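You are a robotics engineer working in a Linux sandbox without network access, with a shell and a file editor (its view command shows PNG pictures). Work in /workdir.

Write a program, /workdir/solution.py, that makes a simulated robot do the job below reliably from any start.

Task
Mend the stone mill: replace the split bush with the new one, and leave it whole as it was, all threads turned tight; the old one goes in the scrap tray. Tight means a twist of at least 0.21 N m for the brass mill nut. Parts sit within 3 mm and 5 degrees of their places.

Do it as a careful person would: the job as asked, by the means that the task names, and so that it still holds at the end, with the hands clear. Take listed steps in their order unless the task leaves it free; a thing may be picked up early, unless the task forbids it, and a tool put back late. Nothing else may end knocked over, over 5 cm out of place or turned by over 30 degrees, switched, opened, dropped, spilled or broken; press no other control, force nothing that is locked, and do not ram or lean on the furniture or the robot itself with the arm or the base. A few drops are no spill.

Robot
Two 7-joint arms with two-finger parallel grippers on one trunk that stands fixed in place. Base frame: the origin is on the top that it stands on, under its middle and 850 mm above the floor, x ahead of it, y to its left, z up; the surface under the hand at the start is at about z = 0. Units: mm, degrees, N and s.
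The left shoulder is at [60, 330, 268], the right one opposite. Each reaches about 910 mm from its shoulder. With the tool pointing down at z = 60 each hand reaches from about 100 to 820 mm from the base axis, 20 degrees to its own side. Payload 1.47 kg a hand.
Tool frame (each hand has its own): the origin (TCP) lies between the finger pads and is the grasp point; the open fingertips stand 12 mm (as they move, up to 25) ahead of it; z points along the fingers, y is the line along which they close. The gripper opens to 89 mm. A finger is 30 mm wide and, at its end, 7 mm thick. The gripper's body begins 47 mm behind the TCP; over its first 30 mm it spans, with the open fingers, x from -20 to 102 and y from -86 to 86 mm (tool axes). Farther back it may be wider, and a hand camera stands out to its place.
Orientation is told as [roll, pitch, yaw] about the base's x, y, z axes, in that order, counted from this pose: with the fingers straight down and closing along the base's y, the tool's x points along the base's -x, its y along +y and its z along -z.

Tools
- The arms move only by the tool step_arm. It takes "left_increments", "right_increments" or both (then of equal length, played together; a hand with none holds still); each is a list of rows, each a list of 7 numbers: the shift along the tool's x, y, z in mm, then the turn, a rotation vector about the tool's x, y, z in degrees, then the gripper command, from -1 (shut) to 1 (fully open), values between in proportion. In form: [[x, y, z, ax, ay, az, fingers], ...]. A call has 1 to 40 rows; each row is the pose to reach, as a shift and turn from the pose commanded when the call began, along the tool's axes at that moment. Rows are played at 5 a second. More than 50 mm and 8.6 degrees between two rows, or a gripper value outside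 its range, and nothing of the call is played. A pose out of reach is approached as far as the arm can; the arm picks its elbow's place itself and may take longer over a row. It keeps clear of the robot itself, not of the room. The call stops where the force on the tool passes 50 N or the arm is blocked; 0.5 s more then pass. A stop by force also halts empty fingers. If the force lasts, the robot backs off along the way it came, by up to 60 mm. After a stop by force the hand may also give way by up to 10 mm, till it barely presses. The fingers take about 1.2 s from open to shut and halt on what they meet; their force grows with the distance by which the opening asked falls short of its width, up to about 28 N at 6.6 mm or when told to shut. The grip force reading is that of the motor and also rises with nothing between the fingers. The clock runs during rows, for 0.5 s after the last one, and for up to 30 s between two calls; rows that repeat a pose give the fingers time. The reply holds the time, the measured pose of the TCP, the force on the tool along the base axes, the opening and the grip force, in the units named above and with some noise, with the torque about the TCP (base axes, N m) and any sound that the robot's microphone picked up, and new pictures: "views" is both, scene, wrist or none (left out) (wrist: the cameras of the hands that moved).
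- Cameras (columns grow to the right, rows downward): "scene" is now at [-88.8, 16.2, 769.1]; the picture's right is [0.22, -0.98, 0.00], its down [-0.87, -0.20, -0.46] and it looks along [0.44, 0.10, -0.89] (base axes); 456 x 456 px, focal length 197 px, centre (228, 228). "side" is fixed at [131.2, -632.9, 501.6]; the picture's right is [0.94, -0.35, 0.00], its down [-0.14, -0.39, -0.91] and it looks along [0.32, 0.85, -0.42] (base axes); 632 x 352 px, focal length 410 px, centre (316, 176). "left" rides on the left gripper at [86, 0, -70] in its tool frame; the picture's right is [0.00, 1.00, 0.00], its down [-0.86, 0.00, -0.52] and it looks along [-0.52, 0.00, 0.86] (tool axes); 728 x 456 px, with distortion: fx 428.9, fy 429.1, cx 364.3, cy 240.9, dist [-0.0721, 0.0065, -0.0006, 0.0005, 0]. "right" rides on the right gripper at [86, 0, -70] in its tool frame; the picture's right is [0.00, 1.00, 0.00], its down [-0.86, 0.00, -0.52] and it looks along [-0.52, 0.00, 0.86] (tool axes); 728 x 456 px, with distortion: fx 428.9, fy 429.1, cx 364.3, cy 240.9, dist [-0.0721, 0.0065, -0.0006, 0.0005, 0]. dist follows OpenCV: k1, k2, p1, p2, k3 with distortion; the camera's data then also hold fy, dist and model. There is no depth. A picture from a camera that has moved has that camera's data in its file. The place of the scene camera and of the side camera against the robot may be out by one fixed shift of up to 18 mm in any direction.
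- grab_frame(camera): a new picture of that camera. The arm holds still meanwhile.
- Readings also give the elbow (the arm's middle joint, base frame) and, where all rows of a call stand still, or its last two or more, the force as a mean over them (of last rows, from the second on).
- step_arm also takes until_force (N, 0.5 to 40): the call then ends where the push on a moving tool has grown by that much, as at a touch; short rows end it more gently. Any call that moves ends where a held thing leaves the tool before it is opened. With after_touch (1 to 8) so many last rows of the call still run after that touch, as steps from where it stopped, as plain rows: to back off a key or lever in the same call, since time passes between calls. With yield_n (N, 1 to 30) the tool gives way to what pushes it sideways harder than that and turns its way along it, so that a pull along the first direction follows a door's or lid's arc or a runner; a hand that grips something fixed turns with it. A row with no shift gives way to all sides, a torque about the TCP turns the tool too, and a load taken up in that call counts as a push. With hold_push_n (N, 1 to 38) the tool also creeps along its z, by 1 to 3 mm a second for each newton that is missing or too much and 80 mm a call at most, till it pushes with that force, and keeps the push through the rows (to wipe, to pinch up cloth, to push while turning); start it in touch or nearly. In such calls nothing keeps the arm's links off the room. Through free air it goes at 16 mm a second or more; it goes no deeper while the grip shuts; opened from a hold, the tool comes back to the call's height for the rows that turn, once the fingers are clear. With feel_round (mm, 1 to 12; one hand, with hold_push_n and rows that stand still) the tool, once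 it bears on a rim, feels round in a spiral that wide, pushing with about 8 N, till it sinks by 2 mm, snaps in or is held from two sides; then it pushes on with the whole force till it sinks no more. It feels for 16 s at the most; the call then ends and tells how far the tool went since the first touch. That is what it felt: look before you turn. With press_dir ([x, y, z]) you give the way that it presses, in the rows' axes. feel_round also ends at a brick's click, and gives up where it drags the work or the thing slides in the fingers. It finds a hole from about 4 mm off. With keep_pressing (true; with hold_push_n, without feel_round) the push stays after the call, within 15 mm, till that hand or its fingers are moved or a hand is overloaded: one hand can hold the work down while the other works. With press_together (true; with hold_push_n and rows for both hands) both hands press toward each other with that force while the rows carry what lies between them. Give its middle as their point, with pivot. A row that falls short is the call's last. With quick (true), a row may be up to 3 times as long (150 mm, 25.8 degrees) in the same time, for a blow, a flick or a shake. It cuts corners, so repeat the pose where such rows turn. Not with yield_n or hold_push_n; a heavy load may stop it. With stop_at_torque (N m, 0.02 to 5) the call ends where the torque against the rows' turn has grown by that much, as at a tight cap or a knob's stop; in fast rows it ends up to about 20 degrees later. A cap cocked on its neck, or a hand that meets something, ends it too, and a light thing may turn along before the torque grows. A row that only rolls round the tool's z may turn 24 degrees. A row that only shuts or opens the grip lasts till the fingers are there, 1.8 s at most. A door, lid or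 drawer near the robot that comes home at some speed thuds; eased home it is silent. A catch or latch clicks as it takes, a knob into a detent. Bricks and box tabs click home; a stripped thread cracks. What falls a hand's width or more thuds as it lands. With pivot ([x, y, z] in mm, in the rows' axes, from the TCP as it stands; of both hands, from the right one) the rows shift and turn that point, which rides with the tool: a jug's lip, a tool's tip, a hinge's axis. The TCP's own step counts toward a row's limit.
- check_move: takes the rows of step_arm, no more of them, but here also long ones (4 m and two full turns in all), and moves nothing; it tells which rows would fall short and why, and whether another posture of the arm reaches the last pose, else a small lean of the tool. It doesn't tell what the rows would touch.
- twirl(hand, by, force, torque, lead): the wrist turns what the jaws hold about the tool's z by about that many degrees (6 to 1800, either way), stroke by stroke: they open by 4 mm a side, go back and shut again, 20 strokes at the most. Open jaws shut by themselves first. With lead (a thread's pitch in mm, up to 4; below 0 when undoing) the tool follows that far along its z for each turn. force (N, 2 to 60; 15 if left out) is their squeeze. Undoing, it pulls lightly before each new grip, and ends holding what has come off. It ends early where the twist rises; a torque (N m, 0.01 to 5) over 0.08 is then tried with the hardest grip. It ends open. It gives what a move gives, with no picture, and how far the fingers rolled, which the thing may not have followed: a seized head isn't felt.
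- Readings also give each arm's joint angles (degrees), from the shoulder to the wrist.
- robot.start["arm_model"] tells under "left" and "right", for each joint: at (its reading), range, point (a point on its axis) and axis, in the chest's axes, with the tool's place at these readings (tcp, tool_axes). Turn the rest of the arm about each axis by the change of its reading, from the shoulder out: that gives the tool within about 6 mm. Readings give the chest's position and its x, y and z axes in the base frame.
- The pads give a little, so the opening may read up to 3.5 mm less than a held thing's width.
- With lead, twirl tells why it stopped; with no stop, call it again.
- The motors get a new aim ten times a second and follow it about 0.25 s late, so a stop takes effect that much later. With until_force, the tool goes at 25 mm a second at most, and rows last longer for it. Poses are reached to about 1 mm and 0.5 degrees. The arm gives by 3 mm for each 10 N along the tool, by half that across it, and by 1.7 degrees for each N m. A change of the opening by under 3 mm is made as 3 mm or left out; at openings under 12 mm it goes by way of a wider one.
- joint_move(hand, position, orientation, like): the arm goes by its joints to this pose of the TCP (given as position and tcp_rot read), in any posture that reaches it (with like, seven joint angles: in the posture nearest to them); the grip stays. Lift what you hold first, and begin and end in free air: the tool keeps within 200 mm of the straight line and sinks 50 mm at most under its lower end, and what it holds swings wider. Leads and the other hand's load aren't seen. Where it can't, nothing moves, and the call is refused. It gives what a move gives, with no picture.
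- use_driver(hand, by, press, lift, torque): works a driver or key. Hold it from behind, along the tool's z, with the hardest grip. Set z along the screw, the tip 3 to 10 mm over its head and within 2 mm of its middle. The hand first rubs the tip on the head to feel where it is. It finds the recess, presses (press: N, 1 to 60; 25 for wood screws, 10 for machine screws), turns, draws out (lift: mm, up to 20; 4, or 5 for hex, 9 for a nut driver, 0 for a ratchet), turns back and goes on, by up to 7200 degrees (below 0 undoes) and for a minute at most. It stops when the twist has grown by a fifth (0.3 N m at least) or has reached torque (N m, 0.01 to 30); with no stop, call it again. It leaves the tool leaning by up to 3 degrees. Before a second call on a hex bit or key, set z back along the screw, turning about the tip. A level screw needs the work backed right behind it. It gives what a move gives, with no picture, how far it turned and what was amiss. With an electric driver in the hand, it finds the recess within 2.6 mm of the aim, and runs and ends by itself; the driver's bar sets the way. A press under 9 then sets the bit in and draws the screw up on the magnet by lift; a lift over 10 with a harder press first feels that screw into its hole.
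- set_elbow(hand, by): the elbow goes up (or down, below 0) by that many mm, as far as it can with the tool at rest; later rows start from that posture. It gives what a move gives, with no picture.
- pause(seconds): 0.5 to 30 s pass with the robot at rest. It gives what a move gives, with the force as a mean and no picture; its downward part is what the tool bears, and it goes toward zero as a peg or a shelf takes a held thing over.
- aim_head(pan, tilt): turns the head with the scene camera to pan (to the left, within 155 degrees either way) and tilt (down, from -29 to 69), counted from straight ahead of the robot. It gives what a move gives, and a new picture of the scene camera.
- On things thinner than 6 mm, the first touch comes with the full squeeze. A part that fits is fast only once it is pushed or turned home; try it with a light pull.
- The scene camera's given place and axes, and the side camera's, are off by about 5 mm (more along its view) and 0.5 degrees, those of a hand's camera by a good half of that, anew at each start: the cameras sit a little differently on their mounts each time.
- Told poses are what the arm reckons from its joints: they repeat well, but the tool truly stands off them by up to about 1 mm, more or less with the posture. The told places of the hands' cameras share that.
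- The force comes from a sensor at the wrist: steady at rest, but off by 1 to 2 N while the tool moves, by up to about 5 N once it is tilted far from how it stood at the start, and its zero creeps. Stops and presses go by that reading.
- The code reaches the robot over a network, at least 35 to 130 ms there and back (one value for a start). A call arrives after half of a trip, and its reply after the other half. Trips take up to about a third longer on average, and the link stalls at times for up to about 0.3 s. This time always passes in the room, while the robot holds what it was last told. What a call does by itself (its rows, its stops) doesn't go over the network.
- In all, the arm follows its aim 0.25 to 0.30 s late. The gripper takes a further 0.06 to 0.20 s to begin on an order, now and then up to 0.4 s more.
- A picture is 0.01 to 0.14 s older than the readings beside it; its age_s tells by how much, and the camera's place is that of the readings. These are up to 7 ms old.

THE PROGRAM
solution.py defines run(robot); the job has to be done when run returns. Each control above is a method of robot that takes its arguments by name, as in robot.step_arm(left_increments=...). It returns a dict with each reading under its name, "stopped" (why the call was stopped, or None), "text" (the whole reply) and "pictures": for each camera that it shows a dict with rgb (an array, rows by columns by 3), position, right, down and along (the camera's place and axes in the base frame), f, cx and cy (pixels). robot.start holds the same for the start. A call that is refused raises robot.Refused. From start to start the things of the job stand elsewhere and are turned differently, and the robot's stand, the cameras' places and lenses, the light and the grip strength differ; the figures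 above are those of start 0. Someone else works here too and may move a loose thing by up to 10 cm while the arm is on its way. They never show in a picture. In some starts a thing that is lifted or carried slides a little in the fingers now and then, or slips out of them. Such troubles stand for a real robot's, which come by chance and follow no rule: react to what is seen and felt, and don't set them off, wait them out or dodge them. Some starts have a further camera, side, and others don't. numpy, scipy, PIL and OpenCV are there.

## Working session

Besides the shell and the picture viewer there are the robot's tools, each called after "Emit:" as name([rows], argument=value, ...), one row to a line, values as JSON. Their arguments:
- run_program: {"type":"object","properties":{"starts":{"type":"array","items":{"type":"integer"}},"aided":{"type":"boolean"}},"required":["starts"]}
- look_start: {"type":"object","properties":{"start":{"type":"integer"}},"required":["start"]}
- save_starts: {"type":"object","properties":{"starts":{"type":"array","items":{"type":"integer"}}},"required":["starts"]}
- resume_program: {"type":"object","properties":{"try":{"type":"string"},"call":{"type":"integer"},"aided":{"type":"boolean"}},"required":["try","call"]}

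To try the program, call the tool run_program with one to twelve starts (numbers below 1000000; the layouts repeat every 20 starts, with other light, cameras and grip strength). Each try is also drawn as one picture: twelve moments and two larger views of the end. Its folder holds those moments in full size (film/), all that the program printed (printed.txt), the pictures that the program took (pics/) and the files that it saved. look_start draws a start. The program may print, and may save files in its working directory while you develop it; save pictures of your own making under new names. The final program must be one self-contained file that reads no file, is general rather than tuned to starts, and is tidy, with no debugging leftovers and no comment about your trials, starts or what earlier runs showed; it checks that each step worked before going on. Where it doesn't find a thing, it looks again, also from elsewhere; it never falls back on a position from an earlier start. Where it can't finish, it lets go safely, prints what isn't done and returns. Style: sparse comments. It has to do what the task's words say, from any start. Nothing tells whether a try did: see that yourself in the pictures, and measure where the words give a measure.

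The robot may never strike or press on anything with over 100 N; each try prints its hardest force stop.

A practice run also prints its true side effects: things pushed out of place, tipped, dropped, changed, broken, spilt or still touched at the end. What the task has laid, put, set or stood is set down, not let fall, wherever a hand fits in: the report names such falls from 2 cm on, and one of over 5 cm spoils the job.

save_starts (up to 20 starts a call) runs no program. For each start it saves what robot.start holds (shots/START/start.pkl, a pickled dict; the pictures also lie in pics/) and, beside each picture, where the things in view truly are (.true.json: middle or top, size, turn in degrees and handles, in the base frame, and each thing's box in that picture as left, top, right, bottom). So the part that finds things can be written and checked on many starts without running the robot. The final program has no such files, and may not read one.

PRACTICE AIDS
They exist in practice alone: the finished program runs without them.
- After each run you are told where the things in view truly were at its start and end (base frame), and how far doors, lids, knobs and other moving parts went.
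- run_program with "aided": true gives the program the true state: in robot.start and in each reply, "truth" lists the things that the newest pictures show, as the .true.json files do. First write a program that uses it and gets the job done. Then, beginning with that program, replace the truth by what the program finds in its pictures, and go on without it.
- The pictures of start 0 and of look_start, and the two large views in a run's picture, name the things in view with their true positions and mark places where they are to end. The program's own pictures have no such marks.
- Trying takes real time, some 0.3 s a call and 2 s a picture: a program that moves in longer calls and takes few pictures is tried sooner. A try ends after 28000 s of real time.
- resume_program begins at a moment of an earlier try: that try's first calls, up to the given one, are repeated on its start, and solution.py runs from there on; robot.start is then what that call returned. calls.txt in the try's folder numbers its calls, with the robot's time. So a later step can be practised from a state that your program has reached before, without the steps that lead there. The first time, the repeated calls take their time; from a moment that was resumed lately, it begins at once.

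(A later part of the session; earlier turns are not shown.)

Emit:
run_program(starts=[9,12,13,14,15,16,17,18,19,10], aided=true)

```text
start 9: the program ran to its end; ended at 551 s after 318 calls; force stops 0; side effects: none; picture: runs/010_start9/film.png
truly, at the start (base frame, mm): stone mill bed middle [318.0, 81.0, 68.0], turned -91.0 degrees; new bush middle [241.0, 369.0, 36.0], turned -91.0 degrees; top millstone middle [318.0, 117.0, 93.0], turned -91.0 degrees; brass mill nut middle [318.0, 98.0, 126.0], turned -91.0 degrees; split bush middle [318.0, 98.0, 88.0], turned -91.0 degrees; mill scrap top [315.0, -145.0, 12.0], turned -91.0 degrees; market dial scale pan middle [584.0, 341.0, 203.0], slid to 0.0 (shut 0.0, open 16.0); market dial scale middle [580.0, 340.0, 85.0], turned -79.0 degrees; label printer print button middle [510.0, 495.0, 78.0], slid to -0.0 (shut 0.0, open 2.0); stone mill leaflet middle [587.0, 1.0, 133.0], turned -89.0 degrees; mill board middle [318.0, 98.0, 4.0], turned -91.0 degrees; cookie can lid middle [265.0, 485.0, 2.0], turned 90.0 degrees; label printer roll cover middle [583.0, 520.0, 104.0], turned to -0.0 degrees (shut 0.0, open 100.0); label printer middle [532.0, 520.0, 51.0], turned -90.0 degrees; scrap tray middle [315.0, -145.0, 21.0], turned -91.0 degrees; empty cookie can middle [270.0, 590.0, 50.0], turned 90.0 degrees
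truly, at the end (base frame, mm): stone mill bed middle [317.0, 82.0, 68.0], turned -90.0 degrees; new bush middle [317.0, 99.0, 88.0], turned -157.0 degrees; top millstone middle [318.0, 117.0, 93.0], turned -90.0 degrees; brass mill nut middle [317.0, 99.0, 126.0], turned 146.0 degrees; split bush middle [317.0, -143.0, 40.0], turned -127.0 degrees; mill scrap top [316.0, -144.0, 12.0], turned -91.0 degrees; cookie can lid middle [270.0, 700.0, 102.0], turned 90.0 degrees; can seamer chuck middle [470.0, 820.0, 190.0], turned to -0.0 degrees (shut 0.0, open 360.0); can seamer lifting lever middle [478.0, 720.0, 124.0], turned to 0.0 degrees (shut 0.0, open 50.0); can seamer middle [505.0, 820.0, 150.0], turned -90.0 degrees; empty cookie can middle [270.0, 590.0, 50.0], turned 90.0 degrees; cashew cookie middle [270.0, 700.0, 43.0], turned 90.0 degrees; full cookie can middle [270.0, 700.0, 50.0], turned 90.0 degrees; impulse bag sealer film dial middle [499.0, -545.0, 56.0], turned to 0.0 degrees (shut 0.0, open 90.0); label printer roll cover middle [583.0, 520.0, 104.0], turned to -0.0 degrees (shut 0.0, open 100.0); market dial scale pan middle [584.0, 341.0, 203.0], slid to 0.0 (shut 0.0, open 16.0)
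truly, parts that move: market dial scale pan slides from 0 (shut) to 16 (open) mm: 0 at the start, 0 to 0 on the way, 0 at the end; label printer print button slides from 0 (shut) to 2 (open) mm: -0 at the start, -0 to -0 on the way, -0 at the end; label printer roll cover turns from 0 (shut) to 100 (open) degrees: -0 at the start, -0 to -0 on the way, -0 at the end; can seamer chuck turns from 0 (shut) to 360 (open) degrees: -0 at the start, -0 to -0 on the way, -0 at the end; can seamer lifting lever turns from 0 (shut) to 50 (open) degrees: 0 at the start, 0 to 0 on the way, 0 at the end; impulse bag sealer film dial turns from 0 (shut) to 90 (open) degrees: 0 at the start, 0 to 0 on the way, 0 at the end; impulse bag sealer press arm turns from -24 (shut) to 0 (open) degrees: -24 at the start, -24 to -24 on the way, -24 at the end
t551 The mill is mended.
t551 real 1627 calls 318 pics 34

start 12: the program ran to its end; ended at 522 s after 311 calls; force stops 0; side effects: none; picture: runs/010_start12/film.png
truly, at the start (base frame, mm): stone mill bed middle [261.0, -168.0, 68.0], turned -92.0 degrees; new bush middle [192.0, 122.0, 36.0], turned -92.0 degrees; top millstone middle [263.0, -132.0, 93.0], turned -92.0 degrees; brass mill nut middle [262.0, -151.0, 126.0], turned -92.0 degrees; split bush middle [262.0, -151.0, 88.0], turned -92.0 degrees; mill scrap top [253.0, -394.0, 12.0], turned -92.0 degrees; market dial scale pan middle [553.0, 170.0, 203.0], slid to 0.0 (shut 0.0, open 16.0); stone mill leaflet middle [567.0, -147.0, 133.0], turned -90.0 degrees; market dial scale middle [550.0, 170.0, 85.0], turned -88.0 degrees; mill board middle [262.0, -151.0, 4.0], turned -92.0 degrees; impulse bag sealer press arm middle [550.0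, -514.0, 132.0], turned to -24.0 degrees (shut -24.0, open 0.0); scrap tray middle [253.0, -394.0, 21.0], turned -92.0 degrees; wafer rolls bag middle [320.0, -589.0, 13.0]
truly, at the end (base frame, mm): stone mill bed middle [262.0, -167.0, 68.0], turned -92.0 degrees; new bush middle [262.0, -150.0, 88.0], turned -99.0 degrees; top millstone middle [264.0, -131.0, 93.0], turned -92.0 degrees; brass mill nut middle [262.0, -150.0, 126.0], turned 166.0 degrees; split bush middle [254.0, -394.0, 40.0], turned -151.0 degrees; mill scrap top [254.0, -394.0, 12.0], turned -92.0 degrees; can seamer chuck middle [470.0, 670.0, 190.0], turned to -0.0 degrees (shut 0.0, open 360.0); cookie can lid middle [270.0, 550.0, 102.0], turned 90.0 degrees; can seamer middle [505.0, 670.0, 150.0], turned -90.0 degrees; can seamer lifting lever middle [478.0, 570.0, 124.0], turned to 0.0 degrees (shut 0.0, open 50.0); impulse bag sealer press arm middle [550.0, -514.0, 132.0], turned to -24.0 degrees (shut -24.0, open 0.0); cashew cookie middle [270.0, 550.0, 43.0], turned 90.0 degrees; full cookie can middle [270.0, 550.0, 50.0], turned 90.0 degrees; can seamer turntable middle [470.0, 670.0, 58.0], turned to -0.0 degrees (shut 0.0, open 360.0); wafer rolls bag middle [320.0, -589.0, 13.0]; impulse bag sealer film dial middle [499.0, -695.0, 56.0], turned to 0.0 degrees (shut 0.0, open 90.0)
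truly, parts that move: market dial scale pan slides from 0 (shut) to 16 (open) mm: 0 at the start, 0 to 0 on the way, 0 at the end; impulse bag sealer press arm turns from -24 (shut) to 0 (open) degrees: -24 at the start, -24 to -24 on the way, -24 at the end; can seamer chuck turns from 0 (shut) to 360 (open) degrees: -0 at the start, -0 to -0 on the way, -0 at the end; can seamer lifting lever turns from 0 (shut) to 50 (open) degrees: 0 at the start, 0 to 0 on the way, 0 at the end; can seamer turntable turns from 0 (shut) to 360 (open) degrees: -0 at the start, -0 to -0 on the way, -0 at the end; impulse bag sealer film dial turns from 0 (shut) to 90 (open) degrees: 0 at the start, 0 to 0 on the way, 0 at the end
t522 The mill is mended.
t522 real 1588 calls 311 pics 35

start 13: the program ran to its end; ended at 554 s after 306 calls; force stops 0; side effects: none; picture: runs/010_start13/film.png
truly, at the start (base frame, mm): stone mill bed middle [350.0, -18.0, 68.0], turned -91.0 degrees; new bush middle [274.0, 270.0, 36.0], turned -91.0 degrees; top millstone middle [350.0, 17.0, 93.0], turned -91.0 degrees; brass mill nut middle [350.0, -1.0, 126.0], turned -91.0 degrees; split bush middle [350.0, -1.0, 88.0], turned -91.0 degrees; mill scrap top [346.0, -244.0, 12.0], turned -91.0 degrees; market dial scale pan middle [584.0, 231.0, 203.0], slid to 0.0 (shut 0.0, open 16.0); market dial scale middle [580.0, 230.0, 85.0], turned -84.0 degrees; label printer print button middle [510.0, 395.0, 78.0], slid to -0.0 (shut 0.0, open 2.0); stone mill leaflet middle [580.0, -95.0, 133.0], turned -90.0 degrees; scrap tray middle [346.0, -244.0, 21.0], turned -91.0 degrees; label printer roll cover middle [583.0, 420.0, 104.0], turned to -0.0 degrees (shut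 0.0, open 100.0); mill board middle [350.0, -1.0, 4.0], turned -91.0 degrees; label printer middle [532.0, 420.0, 51.0], turned -90.0 degrees; cookie can lid middle [265.0, 385.0, 2.0], turned 90.0 degrees; label printer plug middle [731.0, 380.0, 130.0], turned -90.0 degrees
truly, at the end (base frame, mm): stone mill bed middle [348.0, -18.0, 68.0], turned -91.0 degrees; new bush middle [348.0, 0.0, 88.0], turned -114.0 degrees; top millstone middle [348.0, 18.0, 93.0], turned -91.0 degrees; brass mill nut middle [348.0, -1.0, 126.0], turned 159.0 degrees; split bush middle [346.0, -244.0, 40.0], turned -121.0 degrees; mill scrap top [346.0, -244.0, 12.0], turned -91.0 degrees; can seamer chuck middle [470.0, 720.0, 190.0], turned to -0.0 degrees (shut 0.0, open 360.0); cookie can lid middle [270.0, 600.0, 102.0], turned 90.0 degrees; can seamer lifting lever middle [478.0, 620.0, 124.0], turned to 0.0 degrees (shut 0.0, open 50.0); can seamer middle [505.0, 720.0, 150.0], turned -90.0 degrees; impulse bag sealer press arm middle [550.0, -464.0, 132.0], turned to -24.0 degrees (shut -24.0, open 0.0); full cookie can middle [270.0, 600.0, 50.0], turned 90.0 degrees; impulse bag sealer film dial middle [499.0, -645.0, 56.0], turned to 0.0 degrees (shut 0.0, open 90.0); empty cookie can middle [270.0, 490.0, 50.0], turned 90.0 degrees; can seamer turntable middle [470.0, 720.0, 58.0], turned to -0.0 degrees (shut 0.0, open 360.0); wafer rolls bag middle [320.0, -539.0, 13.0]
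truly, parts that move: market dial scale pan slides from 0 (shut) to 16 (open) mm: 0 at the start, 0 to 0 on the way, 0 at the end; label printer print button slides from 0 (shut) to 2 (open) mm: -0 at the start, -0 to -0 on the way, -0 at the end; label printer roll cover turns from 0 (shut) to 100 (open) degrees: -0 at the start, -0 to -0 on the way, -0 at the end; impulse bag sealer press arm turns from -24 (shut) to 0 (open) degrees: -24 at the start, -24 to -24 on the way, -24 at the end; can seamer chuck turns from 0 (shut) to 360 (open) degrees: -0 at the start, -0 to -0 on the way, -0 at the end; can seamer lifting lever turns from 0 (shut) to 50 (open) degrees: 0 at the start, 0 to 0 on the way, 0 at the end; can seamer turntable turns from 0 (shut) to 360 (open) degrees: -0 at the start, -0 to -0 on the way, -0 at the end; impulse bag sealer film dial turns from 0 (shut) to 90 (open) degrees: 0 at the start, 0 to 0 on the way, 0 at the end
t554 The mill is mended.
t554 real 1695 calls 306 pics 35

start 14: the program ran to its end; ended at 572 s after 333 calls; force stops 0; side effects: none; picture: runs/010_start14/film.png
truly, at the start (base frame, mm): stone mill bed middle [287.0, 90.0, 68.0], turned -89.0 degrees; new bush middle [203.0, 376.0, 36.0], turned -89.0 degrees; top millstone middle [287.0, 126.0, 93.0], turned -89.0 degrees; brass mill nut middle [287.0, 107.0, 126.0], turned -89.0 degrees; split bush middle [287.0, 107.0, 88.0], turned -89.0 degrees; mill scrap top [291.0, -136.0, 12.0], turned -89.0 degrees; stone mill leaflet middle [545.0, 6.0, 133.0], turned -90.0 degrees; market dial scale pan middle [554.0, 327.0, 203.0], slid to 0.0 (shut 0.0, open 16.0); mill board middle [287.0, 107.0, 4.0], turned -89.0 degrees; market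 dial scale middle [551.0, 327.0, 85.0], turned -96.0 degrees; label printer print button middle [510.0, 495.0, 78.0], slid to -0.0 (shut 0.0, open 2.0); scrap tray middle [291.0, -136.0, 21.0], turned -89.0 degrees; cookie can lid middle [265.0, 485.0, 2.0], turned 90.0 degrees; label printer roll cover middle [583.0, 520.0, 104.0], turned to -0.0 degrees (shut 0.0, open 100.0); empty cookie can middle [270.0, 590.0, 50.0], turned 90.0 degrees; impulse bag sealer press arm middle [550.0, -364.0, 132.0], turned to -24.0 degrees (shut -24.0, open 0.0)
truly, at the end (base frame, mm): stone mill bed middle [286.0, 91.0, 68.0], turned -89.0 degrees; new bush middle [286.0, 108.0, 88.0], turned -157.0 degrees; top millstone middle [285.0, 127.0, 93.0], turned -89.0 degrees; brass mill nut middle [286.0, 108.0, 126.0], turned 144.0 degrees; split bush middle [291.0, -133.0, 40.0], turned -112.0 degrees; mill scrap top [290.0, -135.0, 12.0], turned -89.0 degrees; cookie can lid middle [270.0, 700.0, 102.0], turned 90.0 degrees; can seamer chuck middle [470.0, 820.0, 190.0], turned to -0.0 degrees (shut 0.0, open 360.0); can seamer lifting lever middle [478.0, 720.0, 124.0], turned to 0.0 degrees (shut 0.0, open 50.0); can seamer middle [505.0, 820.0, 150.0], turned -90.0 degrees; empty cookie can middle [270.0, 590.0, 50.0], turned 90.0 degrees; cashew cookie middle [270.0, 700.0, 43.0], turned 90.0 degrees; full cookie can middle [270.0, 700.0, 50.0], turned 90.0 degrees; cashew cookie middle [270.0, 700.0, 34.0], turned 90.0 degrees; impulse bag sealer film dial middle [499.0, -545.0, 56.0], turned to 0.0 degrees (shut 0.0, open 90.0); market dial scale pan middle [554.0, 327.0, 203.0], slid to 0.0 (shut 0.0, open 16.0)
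truly, parts that move: market dial scale pan slides from 0 (shut) to 16 (open) mm: 0 at the start, 0 to 0 on the way, 0 at the end; label printer print button slides from 0 (shut) to 2 (open) mm: -0 at the start, -0 to -0 on the way, -0 at the end; label printer roll cover turns from 0 (shut) to 100 (open) degrees: -0 at the start, -0 to -0 on the way, -0 at the end; impulse bag sealer press arm turns from -24 (shut) to 0 (open) degrees: -24 at the start, -24 to -24 on the way, -24 at the end; can seamer chuck turns from 0 (shut) to 360 (open) degrees: -0 at the start, -0 to -0 on the way, -0 at the end; can seamer lifting lever turns from 0 (shut) to 50 (open) degrees: 0 at the start, 0 to 0 on the way, 0 at the end; impulse bag sealer film dial turns from 0 (shut) to 90 (open) degrees: 0 at the start, 0 to 0 on the way, 0 at the end
t204 Trying again: the right hand fell short
t572 The mill is mended.
t572 real 1675 calls 333 pics 34

start 15: the program ran to its end; ended at 537 s after 315 calls; force stops 0; side effects: none; picture: runs/010_start15/film.png
truly, at the start (base frame, mm): stone mill bed middle [280.0, 16.0, 68.0], turned -90.0 degrees; new bush middle [198.0, 303.0, 36.0], turned -90.0 degrees; top millstone middle [280.0, 52.0, 93.0], turned -90.0 degrees; brass mill nut middle [280.0, 33.0, 126.0], turned -90.0 degrees; mill scrap top [282.0, -209.0, 12.0], turned -90.0 degrees; market dial scale pan middle [508.0, 293.0, 203.0], slid to 0.0 (shut 0.0, open 16.0); stone mill leaflet middle [528.0, -49.0, 133.0], turned -87.0 degrees; market dial scale middle [504.0, 293.0, 85.0], turned -87.0 degrees; scrap tray middle [282.0, -209.0, 21.0], turned -90.0 degrees; mill board middle [280.0, 34.0, 4.0], turned -90.0 degrees; impulse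 bag sealer press arm middle [550.0, -414.0, 132.0], turned to -24.0 degrees (shut -24.0, open 0.0); label printer roll cover middle [583.0, 470.0, 104.0], turned to -0.0 degrees (shut 0.0, open 100.0); cookie can lid middle [265.0, 435.0, 2.0], turned 90.0 degrees; label printer middle [532.0, 470.0, 51.0], turned -90.0 degrees; label printer plug middle [731.0, 430.0, 130.0], turned -90.0 degrees
truly, at the end (base frame, mm): stone mill bed middle [280.0, 15.0, 68.0], turned -90.0 degrees; new bush middle [280.0, 32.0, 88.0], turned -130.0 degrees; top millstone middle [280.0, 51.0, 93.0], turned -89.0 degrees; brass mill nut middle [280.0, 32.0, 126.0], turned 168.0 degrees; split bush middle [285.0, -209.0, 40.0], turned -128.0 degrees; mill scrap top [282.0, -210.0, 12.0], turned -90.0 degrees; can seamer chuck middle [470.0, 770.0, 190.0], turned to -0.0 degrees (shut 0.0, open 360.0); cookie can lid middle [270.0, 650.0, 102.0], turned 90.0 degrees; can seamer lifting lever middle [478.0, 670.0, 124.0], turned to 0.0 degrees (shut 0.0, open 50.0); can seamer middle [505.0, 770.0, 150.0], turned -90.0 degrees; cashew cookie middle [270.0, 650.0, 43.0], turned 90.0 degrees; full cookie can middle [270.0, 650.0, 50.0], turned 90.0 degrees; empty cookie can middle [270.0, 540.0, 50.0], turned 90.0 degrees; cashew cookie middle [270.0, 650.0, 34.0], turned 90.0 degrees; cashew cookie middle [270.0, 650.0, 25.0], turned 90.0 degrees; impulse bag sealer press arm middle [550.0, -414.0, 132.0], turned to -24.0 degrees (shut -24.0, open 0.0)
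truly, parts that move: market dial scale pan slides from 0 (shut) to 16 (open) mm: 0 at the start, 0 to 0 on the way, 0 at the end; impulse bag sealer press arm turns from -24 (shut) to 0 (open) degrees: -24 at the start, -24 to -24 on the way, -24 at the end; label printer roll cover turns from 0 (shut) to 100 (open) degrees: -0 at the start, -0 to -0 on the way, -0 at the end; can seamer chuck turns from 0 (shut) to 360 (open) degrees: -0 at the start, -0 to -0 on the way, -0 at the end; can seamer lifting lever turns from 0 (shut) to 50 (open) degrees: 0 at the start, 0 to 0 on the way, 0 at the end; can seamer turntable turns from 0 (shut) to 360 (open) degrees: -0 at the start, -0 to -0 on the way, -0 at the end; label printer print button slides from 0 (shut) to 2 (open) mm: -0 at the start, -0 to -0 on the way, -0 at the end
t537 The mill is mended.
t537 real 1642 calls 315 pics 34

start 16: the program ran to its end; ended at 511 s after 318 calls; force stops 0; side effects: none; picture: runs/010_start16/film.png
truly, at the start (base frame, mm): stone mill bed middle [268.0, -84.0, 68.0], turned -97.0 degrees; new bush middle [221.0, 211.0, 36.0], turned -97.0 degrees; top millstone middle [272.0, -48.0, 93.0], turned -97.0 degrees; brass mill nut middle [270.0, -67.0, 126.0], turned -97.0 degrees; split bush middle [270.0, -67.0, 88.0], turned -97.0 degrees; mill scrap top [242.0, -308.0, 12.0], turned -97.0 degrees; scrap tray middle [242.0, -308.0, 21.0], turned -97.0 degrees; impulse bag sealer press arm middle [550.0, -514.0, 132.0], turned to -24.0 degrees (shut -24.0, open 0.0); stone mill leaflet middle [559.0, -150.0, 133.0], turned -92.0 degrees; market dial scale pan middle [632.0, 191.0, 203.0], slid to -0.0 (shut 0.0, open 16.0); mill board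 middle [270.0, -67.0, 4.0], turned -97.0 degrees; wafer rolls bag middle [320.0, -589.0, 13.0]
truly, at the end (base frame, mm): stone mill bed middle [269.0, -84.0, 68.0], turned -97.0 degrees; new bush middle [272.0, -67.0, 88.0], turned -119.0 degrees; top millstone middle [275.0, -48.0, 93.0], turned -96.0 degrees; brass mill nut middle [271.0, -67.0, 126.0], turned 33.0 degrees; split bush middle [243.0, -309.0, 40.0], turned -141.0 degrees; mill scrap top [243.0, -308.0, 12.0], turned -97.0 degrees; can seamer start button middle [416.0, 710.0, 240.0], slid to -0.0 (shut 0.0, open 2.0); can seamer chuck middle [470.0, 670.0, 190.0], turned to -0.0 degrees (shut 0.0, open 360.0); cookie can lid middle [270.0, 550.0, 102.0], turned 90.0 degrees; can seamer middle [505.0, 670.0, 150.0], turned -90.0 degrees; can seamer lifting lever middle [478.0, 570.0, 124.0], turned to 0.0 degrees (shut 0.0, open 50.0); impulse bag sealer press arm middle [550.0, -514.0, 132.0], turned to -24.0 degrees (shut -24.0, open 0.0); cashew cookie middle [270.0, 550.0, 43.0], turned 90.0 degrees; full cookie can middle [270.0, 550.0, 50.0], turned 90.0 degrees; can seamer turntable middle [470.0, 670.0, 58.0], turned to -0.0 degrees (shut 0.0, open 360.0); wafer rolls bag middle [320.0, -589.0, 13.0]
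truly, parts that move: impulse bag sealer press arm turns from -24 (shut) to 0 (open) degrees: -24 at the start, -24 to -24 on the way, -24 at the end; market dial scale pan slides from 0 (shut) to 16 (open) mm: -0 at the start, -0 to -0 on the way, -0 at the end; can seamer chuck turns from 0 (shut) to 360 (open) degrees: -0 at the start, -0 to -0 on the way, -0 at the end; can seamer lifting lever turns from 0 (shut) to 50 (open) degrees: 0 at the start, 0 to 0 on the way, 0 at the end; can seamer turntable turns from 0 (shut) to 360 (open) degrees: -0 at the start, -0 to -0 on the way, -0 at the end; impulse bag sealer film dial turns from 0 (shut) to 90 (open) degrees: 0 at the start, 0 to 0 on the way, 0 at the end; can seamer start button slides from 0 (shut) to 2 (open) mm: -0 at the start, -0 to -0 on the way, -0 at the end; label printer print button slides from 0 (shut) to 2 (open) mm: -0 at the start, -0 to -0 on the way, -0 at the end
t511 The mill is mended.
t511 real 1482 calls 318 pics 35

start 17: the program ran to its end; ended at 593 s after 339 calls; force stops 0; side effects: none; picture: runs/010_start17/film.png
truly, at the start (base frame, mm): stone mill bed middle [267.0, -60.0, 68.0], turned -93.0 degrees; new bush middle [202.0, 231.0, 36.0], turned -93.0 degrees; top millstone middle [269.0, -25.0, 93.0], turned -93.0 degrees; brass mill nut middle [268.0, -43.0, 126.0], turned -93.0 degrees; mill scrap top [255.0, -286.0, 12.0], turned -93.0 degrees; market dial scale pan middle [639.0, 197.0, 203.0], slid to -0.0 (shut 0.0, open 16.0); stone mill leaflet middle [556.0, -133.0, 133.0], turned -88.0 degrees; scrap tray middle [255.0, -286.0, 21.0], turned -93.0 degrees; mill board middle [268.0, -43.0, 4.0], turned -93.0 degrees;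 label printer print button middle [510.0, 345.0, 78.0], slid to -0.0 (shut 0.0, open 2.0); market dial scale middle [635.0, 197.0, 85.0], turned -87.0 degrees; label printer roll cover middle [583.0, 370.0, 104.0], turned to -0.0 degrees (shut 0.0, open 100.0)
truly, at the end (base frame, mm): stone mill bed middle [265.0, -60.0, 68.0], turned -93.0 degrees; new bush middle [265.0, -43.0, 88.0], turned -88.0 degrees; top millstone middle [266.0, -24.0, 93.0], turned -93.0 degrees; brass mill nut middle [265.0, -43.0, 126.0], turned 74.0 degrees; split bush middle [256.0, -286.0, 40.0], turned -143.0 degrees; mill scrap top [255.0, -286.0, 12.0], turned -93.0 degrees; can seamer start button middle [417.0, 710.0, 240.0], slid to -0.0 (shut 0.0, open 2.0); can seamer chuck middle [470.0, 670.0, 190.0], turned to -0.0 degrees (shut 0.0, open 360.0); cookie can lid middle [270.0, 550.0, 102.0], turned 90.0 degrees; can seamer middle [505.0, 670.0, 150.0], turned -90.0 degrees; can seamer lifting lever middle [478.0, 570.0, 124.0], turned to 0.0 degrees (shut 0.0, open 50.0); impulse bag sealer press arm middle [550.0, -514.0, 132.0], turned to -24.0 degrees (shut -24.0, open 0.0); full cookie can middle [270.0, 550.0, 50.0], turned 90.0 degrees; can seamer turntable middle [470.0, 670.0, 58.0], turned to -0.0 degrees (shut 0.0, open 360.0); cashew cookie middle [270.0, 550.0, 25.0], turned 90.0 degrees; wafer rolls bag middle [319.0, -589.0, 13.0]
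truly, parts that move: market dial scale pan slides from 0 (shut) to 16 (open) mm: -0 at the start, -0 to -0 on the way, -0 at the end; label printer print button slides from 0 (shut) to 2 (open) mm: -0 at the start, -0 to -0 on the way, -0 at the end; label printer roll cover turns from 0 (shut) to 100 (open) degrees: -0 at the start, -0 to -0 on the way, -0 at the end; can seamer lifting lever turns from 0 (shut) to 50 (open) degrees: 0 at the start, 0 to 0 on the way, 0 at the end; can seamer turntable turns from 0 (shut) to 360 (open) degrees: -0 at the start, -0 to -0 on the way, -0 at the end; impulse bag sealer press arm turns from -24 (shut) to 0 (open) degrees: -24 at the start, -24 to -24 on the way, -24 at the end; impulse bag sealer film dial turns from 0 (shut) to 90 (open) degrees: 0 at the start, 0 to 0 on the way, 0 at the end; can seamer start button slides from 0 (shut) to 2 (open) mm: -0 at the start, -0 to -0 on the way, -0 at the end
t346 Trying again: the new bush does not go onto the spindle
t593 The mill is mended.
t593 real 1732 calls 339 pics 42

start 18: the program ran to its end; ended at 519 s after 319 calls; force stops 0; side effects: none; picture: runs/010_start18/film.png
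truly, at the start (base frame, mm): stone mill bed middle [255.0, 1.0, 68.0], turned -89.0 degrees; new bush middle [170.0, 286.0, 36.0], turned -89.0 degrees; top millstone middle [255.0, 36.0, 93.0], turned -89.0 degrees; brass mill nut middle [255.0, 18.0, 126.0], turned -89.0 degrees; mill scrap top [260.0, -225.0, 12.0], turned -89.0 degrees; market dial scale pan middle [551.0, 287.0, 203.0], slid to 0.0 (shut 0.0, open 16.0); stone mill leaflet middle [506.0, -44.0, 133.0], turned -89.0 degrees; market dial scale middle [548.0, 288.0, 85.0], turned -104.0 degrees; mill board middle [255.0, 18.0, 4.0], turned -89.0 degrees; scrap tray middle [260.0, -225.0, 21.0], turned -89.0 degrees; impulse bag sealer press arm middle [550.0, -414.0, 132.0], turned to -24.0 degrees (shut -24.0, open 0.0); label printer print button middle [510.0, 445.0, 78.0], slid to -0.0 (shut 0.0, open 2.0)
truly, at the end (base frame, mm): stone mill bed middle [255.0, -1.0, 68.0], turned -89.0 degrees; new bush middle [255.0, 16.0, 88.0], turned -128.0 degrees; top millstone middle [255.0, 35.0, 93.0], turned -89.0 degrees; brass mill nut middle [255.0, 16.0, 126.0], turned 159.0 degrees; split bush middle [268.0, -222.0, 40.0], turned -127.0 degrees; mill scrap top [260.0, -226.0, 12.0], turned -89.0 degrees; can seamer chuck middle [470.0, 770.0, 190.0], turned to 0.0 degrees (shut 0.0, open 360.0); cookie can lid middle [270.0, 650.0, 102.0], turned 90.0 degrees; can seamer lifting lever middle [478.0, 670.0, 124.0], turned to 0.0 degrees (shut 0.0, open 50.0); can seamer middle [505.0, 770.0, 150.0], turned -90.0 degrees; cashew cookie middle [270.0, 650.0, 43.0], turned 90.0 degrees; full cookie can middle [270.0, 650.0, 50.0], turned 90.0 degrees; empty cookie can middle [270.0, 540.0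, 50.0], turned 90.0 degrees; impulse bag sealer film dial middle [499.0, -595.0, 56.0], turned to 0.0 degrees (shut 0.0, open 90.0); impulse bag sealer press arm middle [550.0, -414.0, 132.0], turned to -24.0 degrees (shut -24.0, open 0.0); cashew cookie middle [270.0, 650.0, 8.0], turned 90.0 degrees
truly, parts that move: market dial scale pan slides from 0 (shut) to 16 (open) mm: 0 at the start, 0 to 0 on the way, 0 at the end; impulse bag sealer press arm turns from -24 (shut) to 0 (open) degrees: -24 at the start, -24 to -24 on the way, -24 at the end; label printer print button slides from 0 (shut) to 2 (open) mm: -0 at the start, -0 to -0 on the way, -0 at the end; can seamer chuck turns from 0 (shut) to 360 (open) degrees: 0 at the start, 0 to 0 on the way, 0 at the end; can seamer lifting lever turns from 0 (shut) to 50 (open) degrees: 0 at the start, 0 to 0 on the way, 0 at the end; can seamer turntable turns from 0 (shut) to 360 (open) degrees: 0 at the start, 0 to 0 on the way, 0 at the end; label printer roll cover turns from 0 (shut) to 100 (open) degrees: -0 at the start, -0 to -0 on the way, -0 at the end; impulse bag sealer film dial turns from 0 (shut) to 90 (open) degrees: 0 at the start, 0 to 0 on the way, 0 at the end
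t519 The mill is mended.
t519 real 1481 calls 319 pics 36

start 19: the program ran to its end; ended at 558 s after 362 calls; force stops 0; side effects: none; picture: runs/010_start19/film.png
truly, at the start (base frame, mm): stone mill bed middle [240.0, 27.0, 68.0], turned -91.0 degrees; new bush middle [167.0, 316.0, 36.0], turned -91.0 degrees; top millstone middle [241.0, 63.0, 93.0], turned -91.0 degrees; brass mill nut middle [241.0, 44.0, 126.0], turned -91.0 degrees; mill scrap top [235.0, -199.0, 12.0], turned -91.0 degrees; market dial scale pan middle [631.0, 351.0, 203.0], slid to 0.0 (shut 0.0, open 16.0); stone mill leaflet middle [585.0, 25.0, 133.0], turned -88.0 degrees; market dial scale middle [628.0, 351.0, 85.0], turned -85.0 degrees; label printer print button middle [510.0, 495.0, 78.0], slid to -0.0 (shut 0.0, open 2.0); scrap tray middle [235.0, -199.0, 21.0], turned -91.0 degrees; mill board middle [241.0, 44.0, 4.0], turned -91.0 degrees; label printer roll cover middle [583.0, 520.0, 104.0], turned to -0.0 degrees (shut 0.0, open 100.0); impulse bag sealer press arm middle [550.0, -364.0, 132.0], turned to -24.0 degrees (shut -24.0, open 0.0); cookie can lid middle [265.0, 485.0, 2.0], turned 90.0 degrees; label printer middle [533.0, 520.0, 51.0], turned -90.0 degrees
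truly, at the end (base frame, mm): stone mill bed middle [239.0, 27.0, 68.0], turned -91.0 degrees; new bush middle [239.0, 44.0, 88.0], turned -127.0 degrees; top millstone middle [239.0, 63.0, 93.0], turned -91.0 degrees; brass mill nut middle [239.0, 44.0, 126.0], turned 177.0 degrees; split bush middle [237.0, -197.0, 40.0], turned -128.0 degrees; mill scrap top [235.0, -199.0, 12.0], turned -91.0 degrees; cookie can lid middle [270.0, 700.0, 102.0], turned 90.0 degrees; can seamer chuck middle [470.0, 820.0, 190.0], turned to -0.0 degrees (shut 0.0, open 360.0); can seamer lifting lever middle [478.0, 720.0, 124.0], turned to 0.0 degrees (shut 0.0, open 50.0); can seamer middle [505.0, 820.0, 150.0], turned -90.0 degrees; empty cookie can middle [270.0, 590.0, 50.0], turned 90.0 degrees; cashew cookie middle [270.0, 700.0, 43.0], turned 90.0 degrees; full cookie can middle [270.0, 700.0, 50.0], turned 90.0 degrees; cashew cookie middle [270.0, 700.0, 34.0], turned 90.0 degrees; impulse bag sealer film dial middle [499.0, -545.0, 56.0], turned to 0.0 degrees (shut 0.0, open 90.0); label printer roll cover middle [583.0, 520.0, 104.0], turned to -0.0 degrees (shut 0.0, open 100.0)
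truly, parts that move: market dial scale pan slides from 0 (shut) to 16 (open) mm: 0 at the start, 0 to 0 on the way, 0 at the end; label printer print button slides from 0 (shut) to 2 (open) mm: -0 at the start, -0 to -0 on the way, -0 at the end; label printer roll cover turns from 0 (shut) to 100 (open) degrees: -0 at the start, -0 to -0 on the way, -0 at the end; impulse bag sealer press arm turns from -24 (shut) to 0 (open) degrees: -24 at the start, -24 to -24 on the way, -24 at the end; can seamer chuck turns from 0 (shut) to 360 (open) degrees: -0 at the start, -0 to -0 on the way, -0 at the end; can seamer lifting lever turns from 0 (shut) to 50 (open) degrees: 0 at the start, 0 to 0 on the way, 0 at the end; impulse bag sealer film dial turns from 0 (shut) to 90 (open) degrees: 0 at the start, 0 to 0 on the way, 0 at the end
t304 Trying again: the new bush slipped out of the fingers
t558 The mill is mended.
t558 real 1717 calls 362 pics 37

start 10: the program ran to its end; ended at 547 s after 317 calls; force stops 0; side effects: none; picture: runs/010_start10/film.png
truly, at the start (base frame, mm): stone mill bed middle [260.0, -10.0, 68.0], turned -88.0 degrees; new bush middle [172.0, 274.0, 36.0], turned -88.0 degrees; top millstone middle [259.0, 25.0, 93.0], turned -88.0 degrees; brass mill nut middle [260.0, 7.0, 126.0], turned -88.0 degrees; split bush middle [260.0, 7.0, 88.0], turned -88.0 degrees; mill scrap top [267.0, -236.0, 12.0], turned -88.0 degrees; market dial scale pan middle [514.0, 234.0, 203.0], slid to 0.0 (shut 0.0, open 16.0); stone mill leaflet middle [511.0, -84.0, 133.0], turned -91.0 degrees; market dial scale middle [510.0, 234.0, 85.0], turned -92.0 degrees; scrap tray middle [267.0, -236.0, 21.0], turned -88.0 degrees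; label printer print button middle [460.0, 395.0, 78.0], slid to -0.0 (shut 0.0, open 2.0); mill board middle [260.0, 7.0, 4.0], turned -88.0 degrees; label printer roll cover middle [533.0, 420.0, 104.0], turned to -0.0 degrees (shut 0.0, open 100.0); impulse bag sealer press arm middle [500.0, -464.0, 132.0], turned to -24.0 degrees (shut -24.0, open 0.0); cookie can lid middle [215.0, 385.0, 2.0], turned 90.0 degrees; label printer middle [482.0, 420.0, 51.0], turned -90.0 degrees
truly, at the end (base frame, mm): stone mill bed middle [262.0, -9.0, 68.0], turned -88.0 degrees; new bush middle [262.0, 7.0, 88.0], turned -116.0 degrees; top millstone middle [261.0, 27.0, 93.0], turned -88.0 degrees; brass mill nut middle [261.0, 8.0, 126.0], turned 142.0 degrees; split bush middle [269.0, -234.0, 40.0], turned -127.0 degrees; mill scrap top [268.0, -235.0, 12.0], turned -88.0 degrees; can seamer chuck middle [420.0, 720.0, 190.0], turned to -0.0 degrees (shut 0.0, open 360.0); can seamer lifting lever middle [428.0, 620.0, 124.0], turned to 0.0 degrees (shut 0.0, open 50.0); can seamer middle [455.0, 720.0, 150.0], turned -90.0 degrees; cookie can lid middle [220.0, 600.0, 102.0], turned 90.0 degrees; impulse bag sealer press arm middle [500.0, -464.0, 132.0], turned to -24.0 degrees (shut -24.0, open 0.0); impulse bag sealer film dial middle [449.0, -645.0, 56.0], turned to 0.0 degrees (shut 0.0, open 90.0); can seamer turntable middle [420.0, 720.0, 58.0], turned to -0.0 degrees (shut 0.0, open 360.0); cashew cookie middle [220.0, 600.0, 43.0], turned 90.0 degrees; full cookie can middle [220.0, 600.0, 50.0], turned 90.0 degrees; label printer roll cover middle [533.0, 420.0, 104.0], turned to -0.0 degrees (shut 0.0, open 100.0)
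truly, parts that move: market dial scale pan slides from 0 (shut) to 16 (open) mm: 0 at the start, 0 to 0 on the way, 0 at the end; label printer print button slides from 0 (shut) to 2 (open) mm: -0 at the start, -0 to -0 on the way, -0 at the end; label printer roll cover turns from 0 (shut) to 100 (open) degrees: -0 at the start, -0 to -0 on the way, -0 at the end; impulse bag sealer press arm turns from -24 (shut) to 0 (open) degrees: -24 at the start, -24 to -24 on the way, -24 at the end; can seamer chuck turns from 0 (shut) to 360 (open) degrees: -0 at the start, -0 to -0 on the way, -0 at the end; can seamer lifting lever turns from 0 (shut) to 50 (open) degrees: 0 at the start, 0 to 0 on the way, 0 at the end; can seamer turntable turns from 0 (shut) to 360 (open) degrees: -0 at the start, -0 to -0 on the way, -0 at the end; impulse bag sealer film dial turns from 0 (shut) to 90 (open) degrees: 0 at the start, 0 to 0 on the way, 0 at the end
t547 The mill is mended.
t547 real 1602 calls 317 pics 34
```

```bash
cd /workdir && ls && ls runs | tail -30 && wc -l src/*.py && cat dev/build.sh
```

```text
dev
lst.py
m_scene.png
pics
runs
shots
solution.py
src
start0
v1.png
v2.png
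003_start19
004_start19
005_start0
005_start19
006_start0
006_start1
006_start19
006_start2
007_start10
007_start11
007_start12
007_start3
007_start4
007_start5
007_start6
007_start7
007_start8
007_start9
008_start12
009_start12
010_start10
010_start12
010_start13
010_start14
010_start15
010_start16
010_start17
010_start18
010_start19
010_start9
  286 src/a_vision.py
  173 src/b_find.py
  162 src/c_arm.py
   92 src/d_bench.py
  348 src/e_hands.py
  272 src/f_job.py
 1333 total
#!/bin/sh
cd /workdir; cat src/[a-f]_*.py > dev/prog.py
if [ "$1" = final ]; then cp dev/prog.py solution.py; elif [ -n "$1" ]; then cat dev/prog.py dev/debug.py $2 > solution.py; fi
```

```bash
cd /workdir && cat src/c_arm.py src/d_bench.py
```

```text
class Mishap(Exception):
    """A step went wrong in a way that another attempt may mend."""


class OutOfReach(Mishap):
    """The other hand may do better."""


def hand_axes(camera_heading, lean=0.0):
    """Fingers down, the camera on the side of that heading, the hand's back leaning toward the camera."""
    return turn(UP, camera_heading) @ turn(ACROSS, lean) @ np.diag([1.0, -1.0, -1.0])


def lean_of(hold):
    """How far the hand leans when the part that it holds is upright."""
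    return heading([-hold.axis[2], -hold.axis[0]])


def between(start, goal, step, twist=None):
    """Poses on the straight way to the goal; twist is the roll about the tool's z if not the shortest."""
    lean = rotvec(swing(start.axis, goal.axis))
    if twist is None:
        twist = roll_between(start, goal)
    n = int(max(np.linalg.norm(goal.p - start.p) / step, np.hypot(np.linalg.norm(lean), twist) / 7.5)) + 1
    return [Pose(start.p + k * (goal.p - start.p), spun(k * lean) @ start.R @ turn(UP, k * twist))
            for k in np.arange(1, n + 1) / n]


def roll_between(start, goal):
    return heading((start.R.T @ swing(goal.axis, start.axis) @ goal.R)[:, 0])


class Arm:
    def __init__(self, robot, hand):
        self.robot, self.hand = robot, hand
        self.side = 1 if hand == 'left' else -1
        self.fix = np.zeros(6)
        self.fingers = 1.0
        self.held = self.hold = None
        self.read(robot.start)

    def read(self, reply):
        def reading(key):
            return np.array(reply[f'{self.hand}_{key}'], float)

        R = Rotation.from_euler('xyz', reading('tcp_rot'), degrees=True).as_matrix() @ np.diag([-1, 1, -1])
        self.tool = Pose(reading('position'), R)
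        self.force, self.gap = reading('contact_force'), float(reading('finger_gap'))
        self.twist = -reading('torque') @ self.tool.axis
        self.swivel, self.wrist = reading('joint angles')[[2, 6]] * -self.side
        self.stopped = reply.get('stopped')

    @property
    def load(self):
        """The pose of the held part."""
        return self.tool * self.hold

    @property
    def dropped(self):
        return self.held and (self.gap < 12 or 'left the tool' in str(self.stopped))

    def facing(self, pose):
        """The heading from the shoulder to the wrist."""
        return heading(pose([0, 0, -270])[:2] - SHOULDER[self.hand])

    def wrist_at(self, pose):
        """About what the wrist's roll would be at this pose, 0 in the middle of its range."""
        return roll_between(Pose(pose.p, hand_axes(self.facing(pose))), pose)

    def way(self, goal, step, start=None):
        """The straight way to the goal that keeps the wrist within its range."""
        start, wrist = (start, self.wrist_at(start)) if start else (self.tool, self.wrist)
        twist = roll_between(start, goal)
        wanted = self.wrist_at(goal) - wrist - wrap(self.facing(goal) - self.facing(start))
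        return between(start, goal, step, twist + 360 * round((wanted - twist) / 360))

    def rows(self, poses):
        steps = [self.tool.inverse() * pose for pose in poses]
        return [[*step.p, *rotvec(step.R), self.fingers] for step in steps]

    def increments(self, rows):
        return {f'{self.hand}_increments': np.array(rows, float).tolist()}

    def step(self, rows, **options):
        """Play the rows; True if they ran to their end."""
        self.read(self.robot.step_arm(**self.increments(rows), **options))
        if self.dropped:
            raise Mishap(f'the {self.held} slipped out of the fingers')
        return not self.stopped

    def follow(self, poses, step=40, **options):
        path = [p for a, b in zip([self.tool] + poses, poses) for p in between(a, b, step)]
        path.append(path[-1])
        while path:
            turns = np.cumsum([np.linalg.norm(rotvec(a.R.T @ b.R)) for a, b in zip([self.tool] + path, path)])
            count = min(40, int((turns < 170).sum()))
            if not self.step(self.rows(path[:count]), **options):
                return False
            path = path[count:]
        return True

    def reaches(self, *legs):
        """Whether the arm can go through these lists of poses, one after the other."""
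        path = []
        for leg in legs:
            path += self.way(leg[0], 150, path[-1] if path else None)[::-6][::-1] + leg[1:]
        try:
            return 'every row is in reach' in self.robot.check_move(**self.increments(self.rows(path)))['text']
        except self.robot.Refused:
            return False

    def perch(self, toward):
        """Go high up toward that place, with the elbow upright and the wrist in the middle of its range."""
        out = toward[:2] - SHOULDER[self.hand]
        goal = Pose([*SHOULDER[self.hand] + unit(out) * np.clip(np.linalg.norm(out), 220, 400), HIGH],
                    hand_axes(heading(out)))
        if self.tool.p[2] < HIGH - 20:
            self.follow([self.tool.at_height(HIGH)])
        try:
            self.read(self.robot.joint_move(hand=self.hand, position=goal.p.tolist(),
                                            orientation=[0, 0, float(wrap(heading(out) + 180))],
                                            like=[float(-self.side * heading(out)), -20, 0, 105, 0, 95, 0]))
        except self.robot.Refused:
            self.follow(self.way(goal, 45), 48)

    def settle(self, goal):
        """Close in on the goal; of a small error half is the arm's scatter, so only half is made up."""
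        for _ in range(3):
            error = self.tool.inverse() * goal
            shift, angle = error.p, rotvec(error.R)
            if np.linalg.norm(shift * [1, 1, 0.5]) < 0.55 and np.linalg.norm(angle) < 0.7:
                return
            shift, angle = shift - np.clip(shift, -1, 1) / 2, angle - np.clip(angle, -0.6, 0.6) / 2
            self.follow([self.tool * Pose(shift, spun(angle))], 10)
        if np.linalg.norm(goal.p - self.tool.p) > 3:
            raise Mishap(f'the {self.hand} hand did not get to its place')

    def open(self, gap):
        self.held = None
        self.fingers = min(gap / 44.4 - 1, 1.0)
        if abs(self.gap - gap) > 2:
            self.step([[0] * 6 + [self.fingers]])

    def shut(self):
        self.fingers = -1.0
        self.step([[0] * 6 + [-1]])

    def roll(self, by, lead=0.0, rate=22.0, **options):
        """Roll about the tool's z (above 0 does up), following a thread of that lead; gives how far it got."""
        before, n = self.tool, int(np.ceil(abs(by) / rate))
        self.step([[0, 0, a * lead / 360, 0, 0, a, self.fingers] for a in np.linspace(0, by, n + 1)[1:]], **options)
        return by + wrap(roll_between(before, self.tool) - by + np.sign(by) * 150) - np.sign(by) * 150

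    def feel_for_hole(self, force):
        self.step([[0] * 6 + [self.fingers]] * 5, hold_push_n=force, feel_round=4,
                  press_dir=(-self.tool.R[2]).tolist())

    def look(self):
        picture = self.robot.grab_frame(camera=self.hand)['pictures'][self.hand]
        return View(picture, self.fix, self.tool, self.gap)


# What stands in the way, as upright tubes: place along the part's x, inner and outer radius, top.
BUSH_TUBES = [(0, 0, 17, 3), (0, 0, 11, 20), (0, 0, 11, 38), (0, 0, 11, 56)]
TUBES = {
    'bed': [(0, 0, 104, 30), (0, 89, 104, 48), (0, 0, 51, 52), (0, 0, 4, 120), (-118, 0, 24, 48)],
    'stone': [(0, 0, 50, 34), (0, 0, 24, 52), (58, 0, 13, 26), (HANDLE, 0, 14, 26), (HANDLE, 0, 9, 67)],
    'nut': [(0, 0, 15.5, 2), (0, 0, 15.5, 19)],
    'new bush': BUSH_TUBES,
    'old bush': BUSH_TUBES,
}


def hand_points(gap):
    """Points on the underside of the hand, in the tool frame."""
    tip, across = tip_reach(gap), np.linspace(-15, 15, 5)
    fingers = [box(across, (-gap / 2 - y, gap / 2 + y), (tip - z,))
               for y, z in ((0, 0), (4, 0), (8, 0), (8, 6), (15, 11), (15, 25), (28, 40))]
    body = box(np.linspace(-20, 102, 12), np.linspace(-86, 86, 16), (-47,))
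    body = body[(body[:, 0] < 40) | (np.abs(body[:, 1]) < 55)]
    back = box((-45, 0, 45, 110), (-70, -35, 0, 35, 70), (-85, -130, -200, -260, -320))
    return np.vstack([*fingers, body, back])


def part_points(name):
    if name != 'stone':
        return np.vstack(SHAPE[name])
    return np.vstack([*SHAPE['stone'], *SHAPE['crank'], lathe([(r, 0) for r in (4, 16, 28, 40)])])


class Bench:
    """Where the things on the table are believed to be."""

    def __init__(self, mill):
        self.board = mill
        self.at = {'bed': mill, 'stone': mill.at_height(BED_TOP), 'nut': mill.at_height(NUT_SEAT),
                   'old bush': mill.at_height(BED_TOP)}

    def height(self, points, margin=0.0, without=()):
        """The top of whatever lies within the margin of each point, seen from above."""
        along, across, _ = self.board.inverse()(points).T
        top = np.where((np.abs(along) < 310 + margin) & (np.abs(across) < 115 + margin), BOARD, 0.0)
        top = np.maximum(top, np.clip(1.4 * (margin - across - 126), 0, 270))   # the leaflet on its stand
        top = np.maximum(top, 110.0 * (np.abs(along) > 420 - margin))           # other people's things
        for name, pose in self.at.items():
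            if name in without:
                continue
            if name == 'tray':
                x, y, _ = np.abs(pose.inverse()(points)).T
                out = np.maximum(x - 50, y - 60)
                top = np.maximum(top, np.where(out < -6 - margin, TRAY_FLOOR, TRAY_RIM) * (out < margin))
                continue
            for x, inner, outer, z in TUBES[name]:
                centre = pose([x, 0, z])
                r = np.hypot(*(points[:, :2] - centre[:2]).T)
                level = centre[2] + outer * np.sin(np.radians(pose.tilt))
                top = np.maximum(top, level * ((r >= inner - margin) & (r <= outer + margin)))
        return top

    def clearance(self, points, margin, without=()):
        return float(np.min(points[:, 2] - self.height(points, margin, without)))

    def support(self, name, pose):
        """The height of what the part would stand on there."""
        return float(self.height(pose(lathe([(0, 0), (8, 0)])), 0, (name,)).max())

    def on_spindle(self, pose):
        return apart(pose, self.at['bed']) < 6 and pose.tilt < 15 and pose.p[2] < SPINDLE_TOP + 3

    def in_tray(self, pose):
        x, y, z = np.abs(self.at['tray'].inverse()(pose([0, 0, 28])))
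        return x < 45 and y < 55 and z < 38

    def free_places(self, name, pose, shoulder):
        """A few places on the board for the part, turned as it is now: roomy, near and handy ones first."""
        axes = turn(UP, heading(pose.R[:, 0]))
        points = part_points(name)[::2] @ axes.T
        radius = TUBES[name][0][2]
        loose = [other.p for key, other in self.at.items() if key not in (name, 'bed', 'tray') and other.p[2] < 30]
        rated = []
        grid = box(np.arange(radius - 300, 301 - radius, 10), np.arange(radius - 108, 109 - radius, 8), [0])
        for p in self.board(grid):
            room = next((m for m in (26, 18, 10) if self.height(points + p, m, [name]).max() <= BOARD), 0)
            if room:
                crowding = sum(max(0, 110 - np.hypot(*(points + p - other)[:, :2].T).min()) for other in loose)
                strain = max(0, abs(np.linalg.norm(p[:2] - shoulder) - 430) - 160)
                rated.append((np.linalg.norm(p[:2] - pose.p[:2]) - 4 * room + crowding + 2 * strain, Pose(p, axes)))
        places = []
        for _, place in sorted(rated, key=lambda r: r[0]):
            if all(apart(place, other) > 60 for other in places):
                places.append(place)
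        return places[:6]
```

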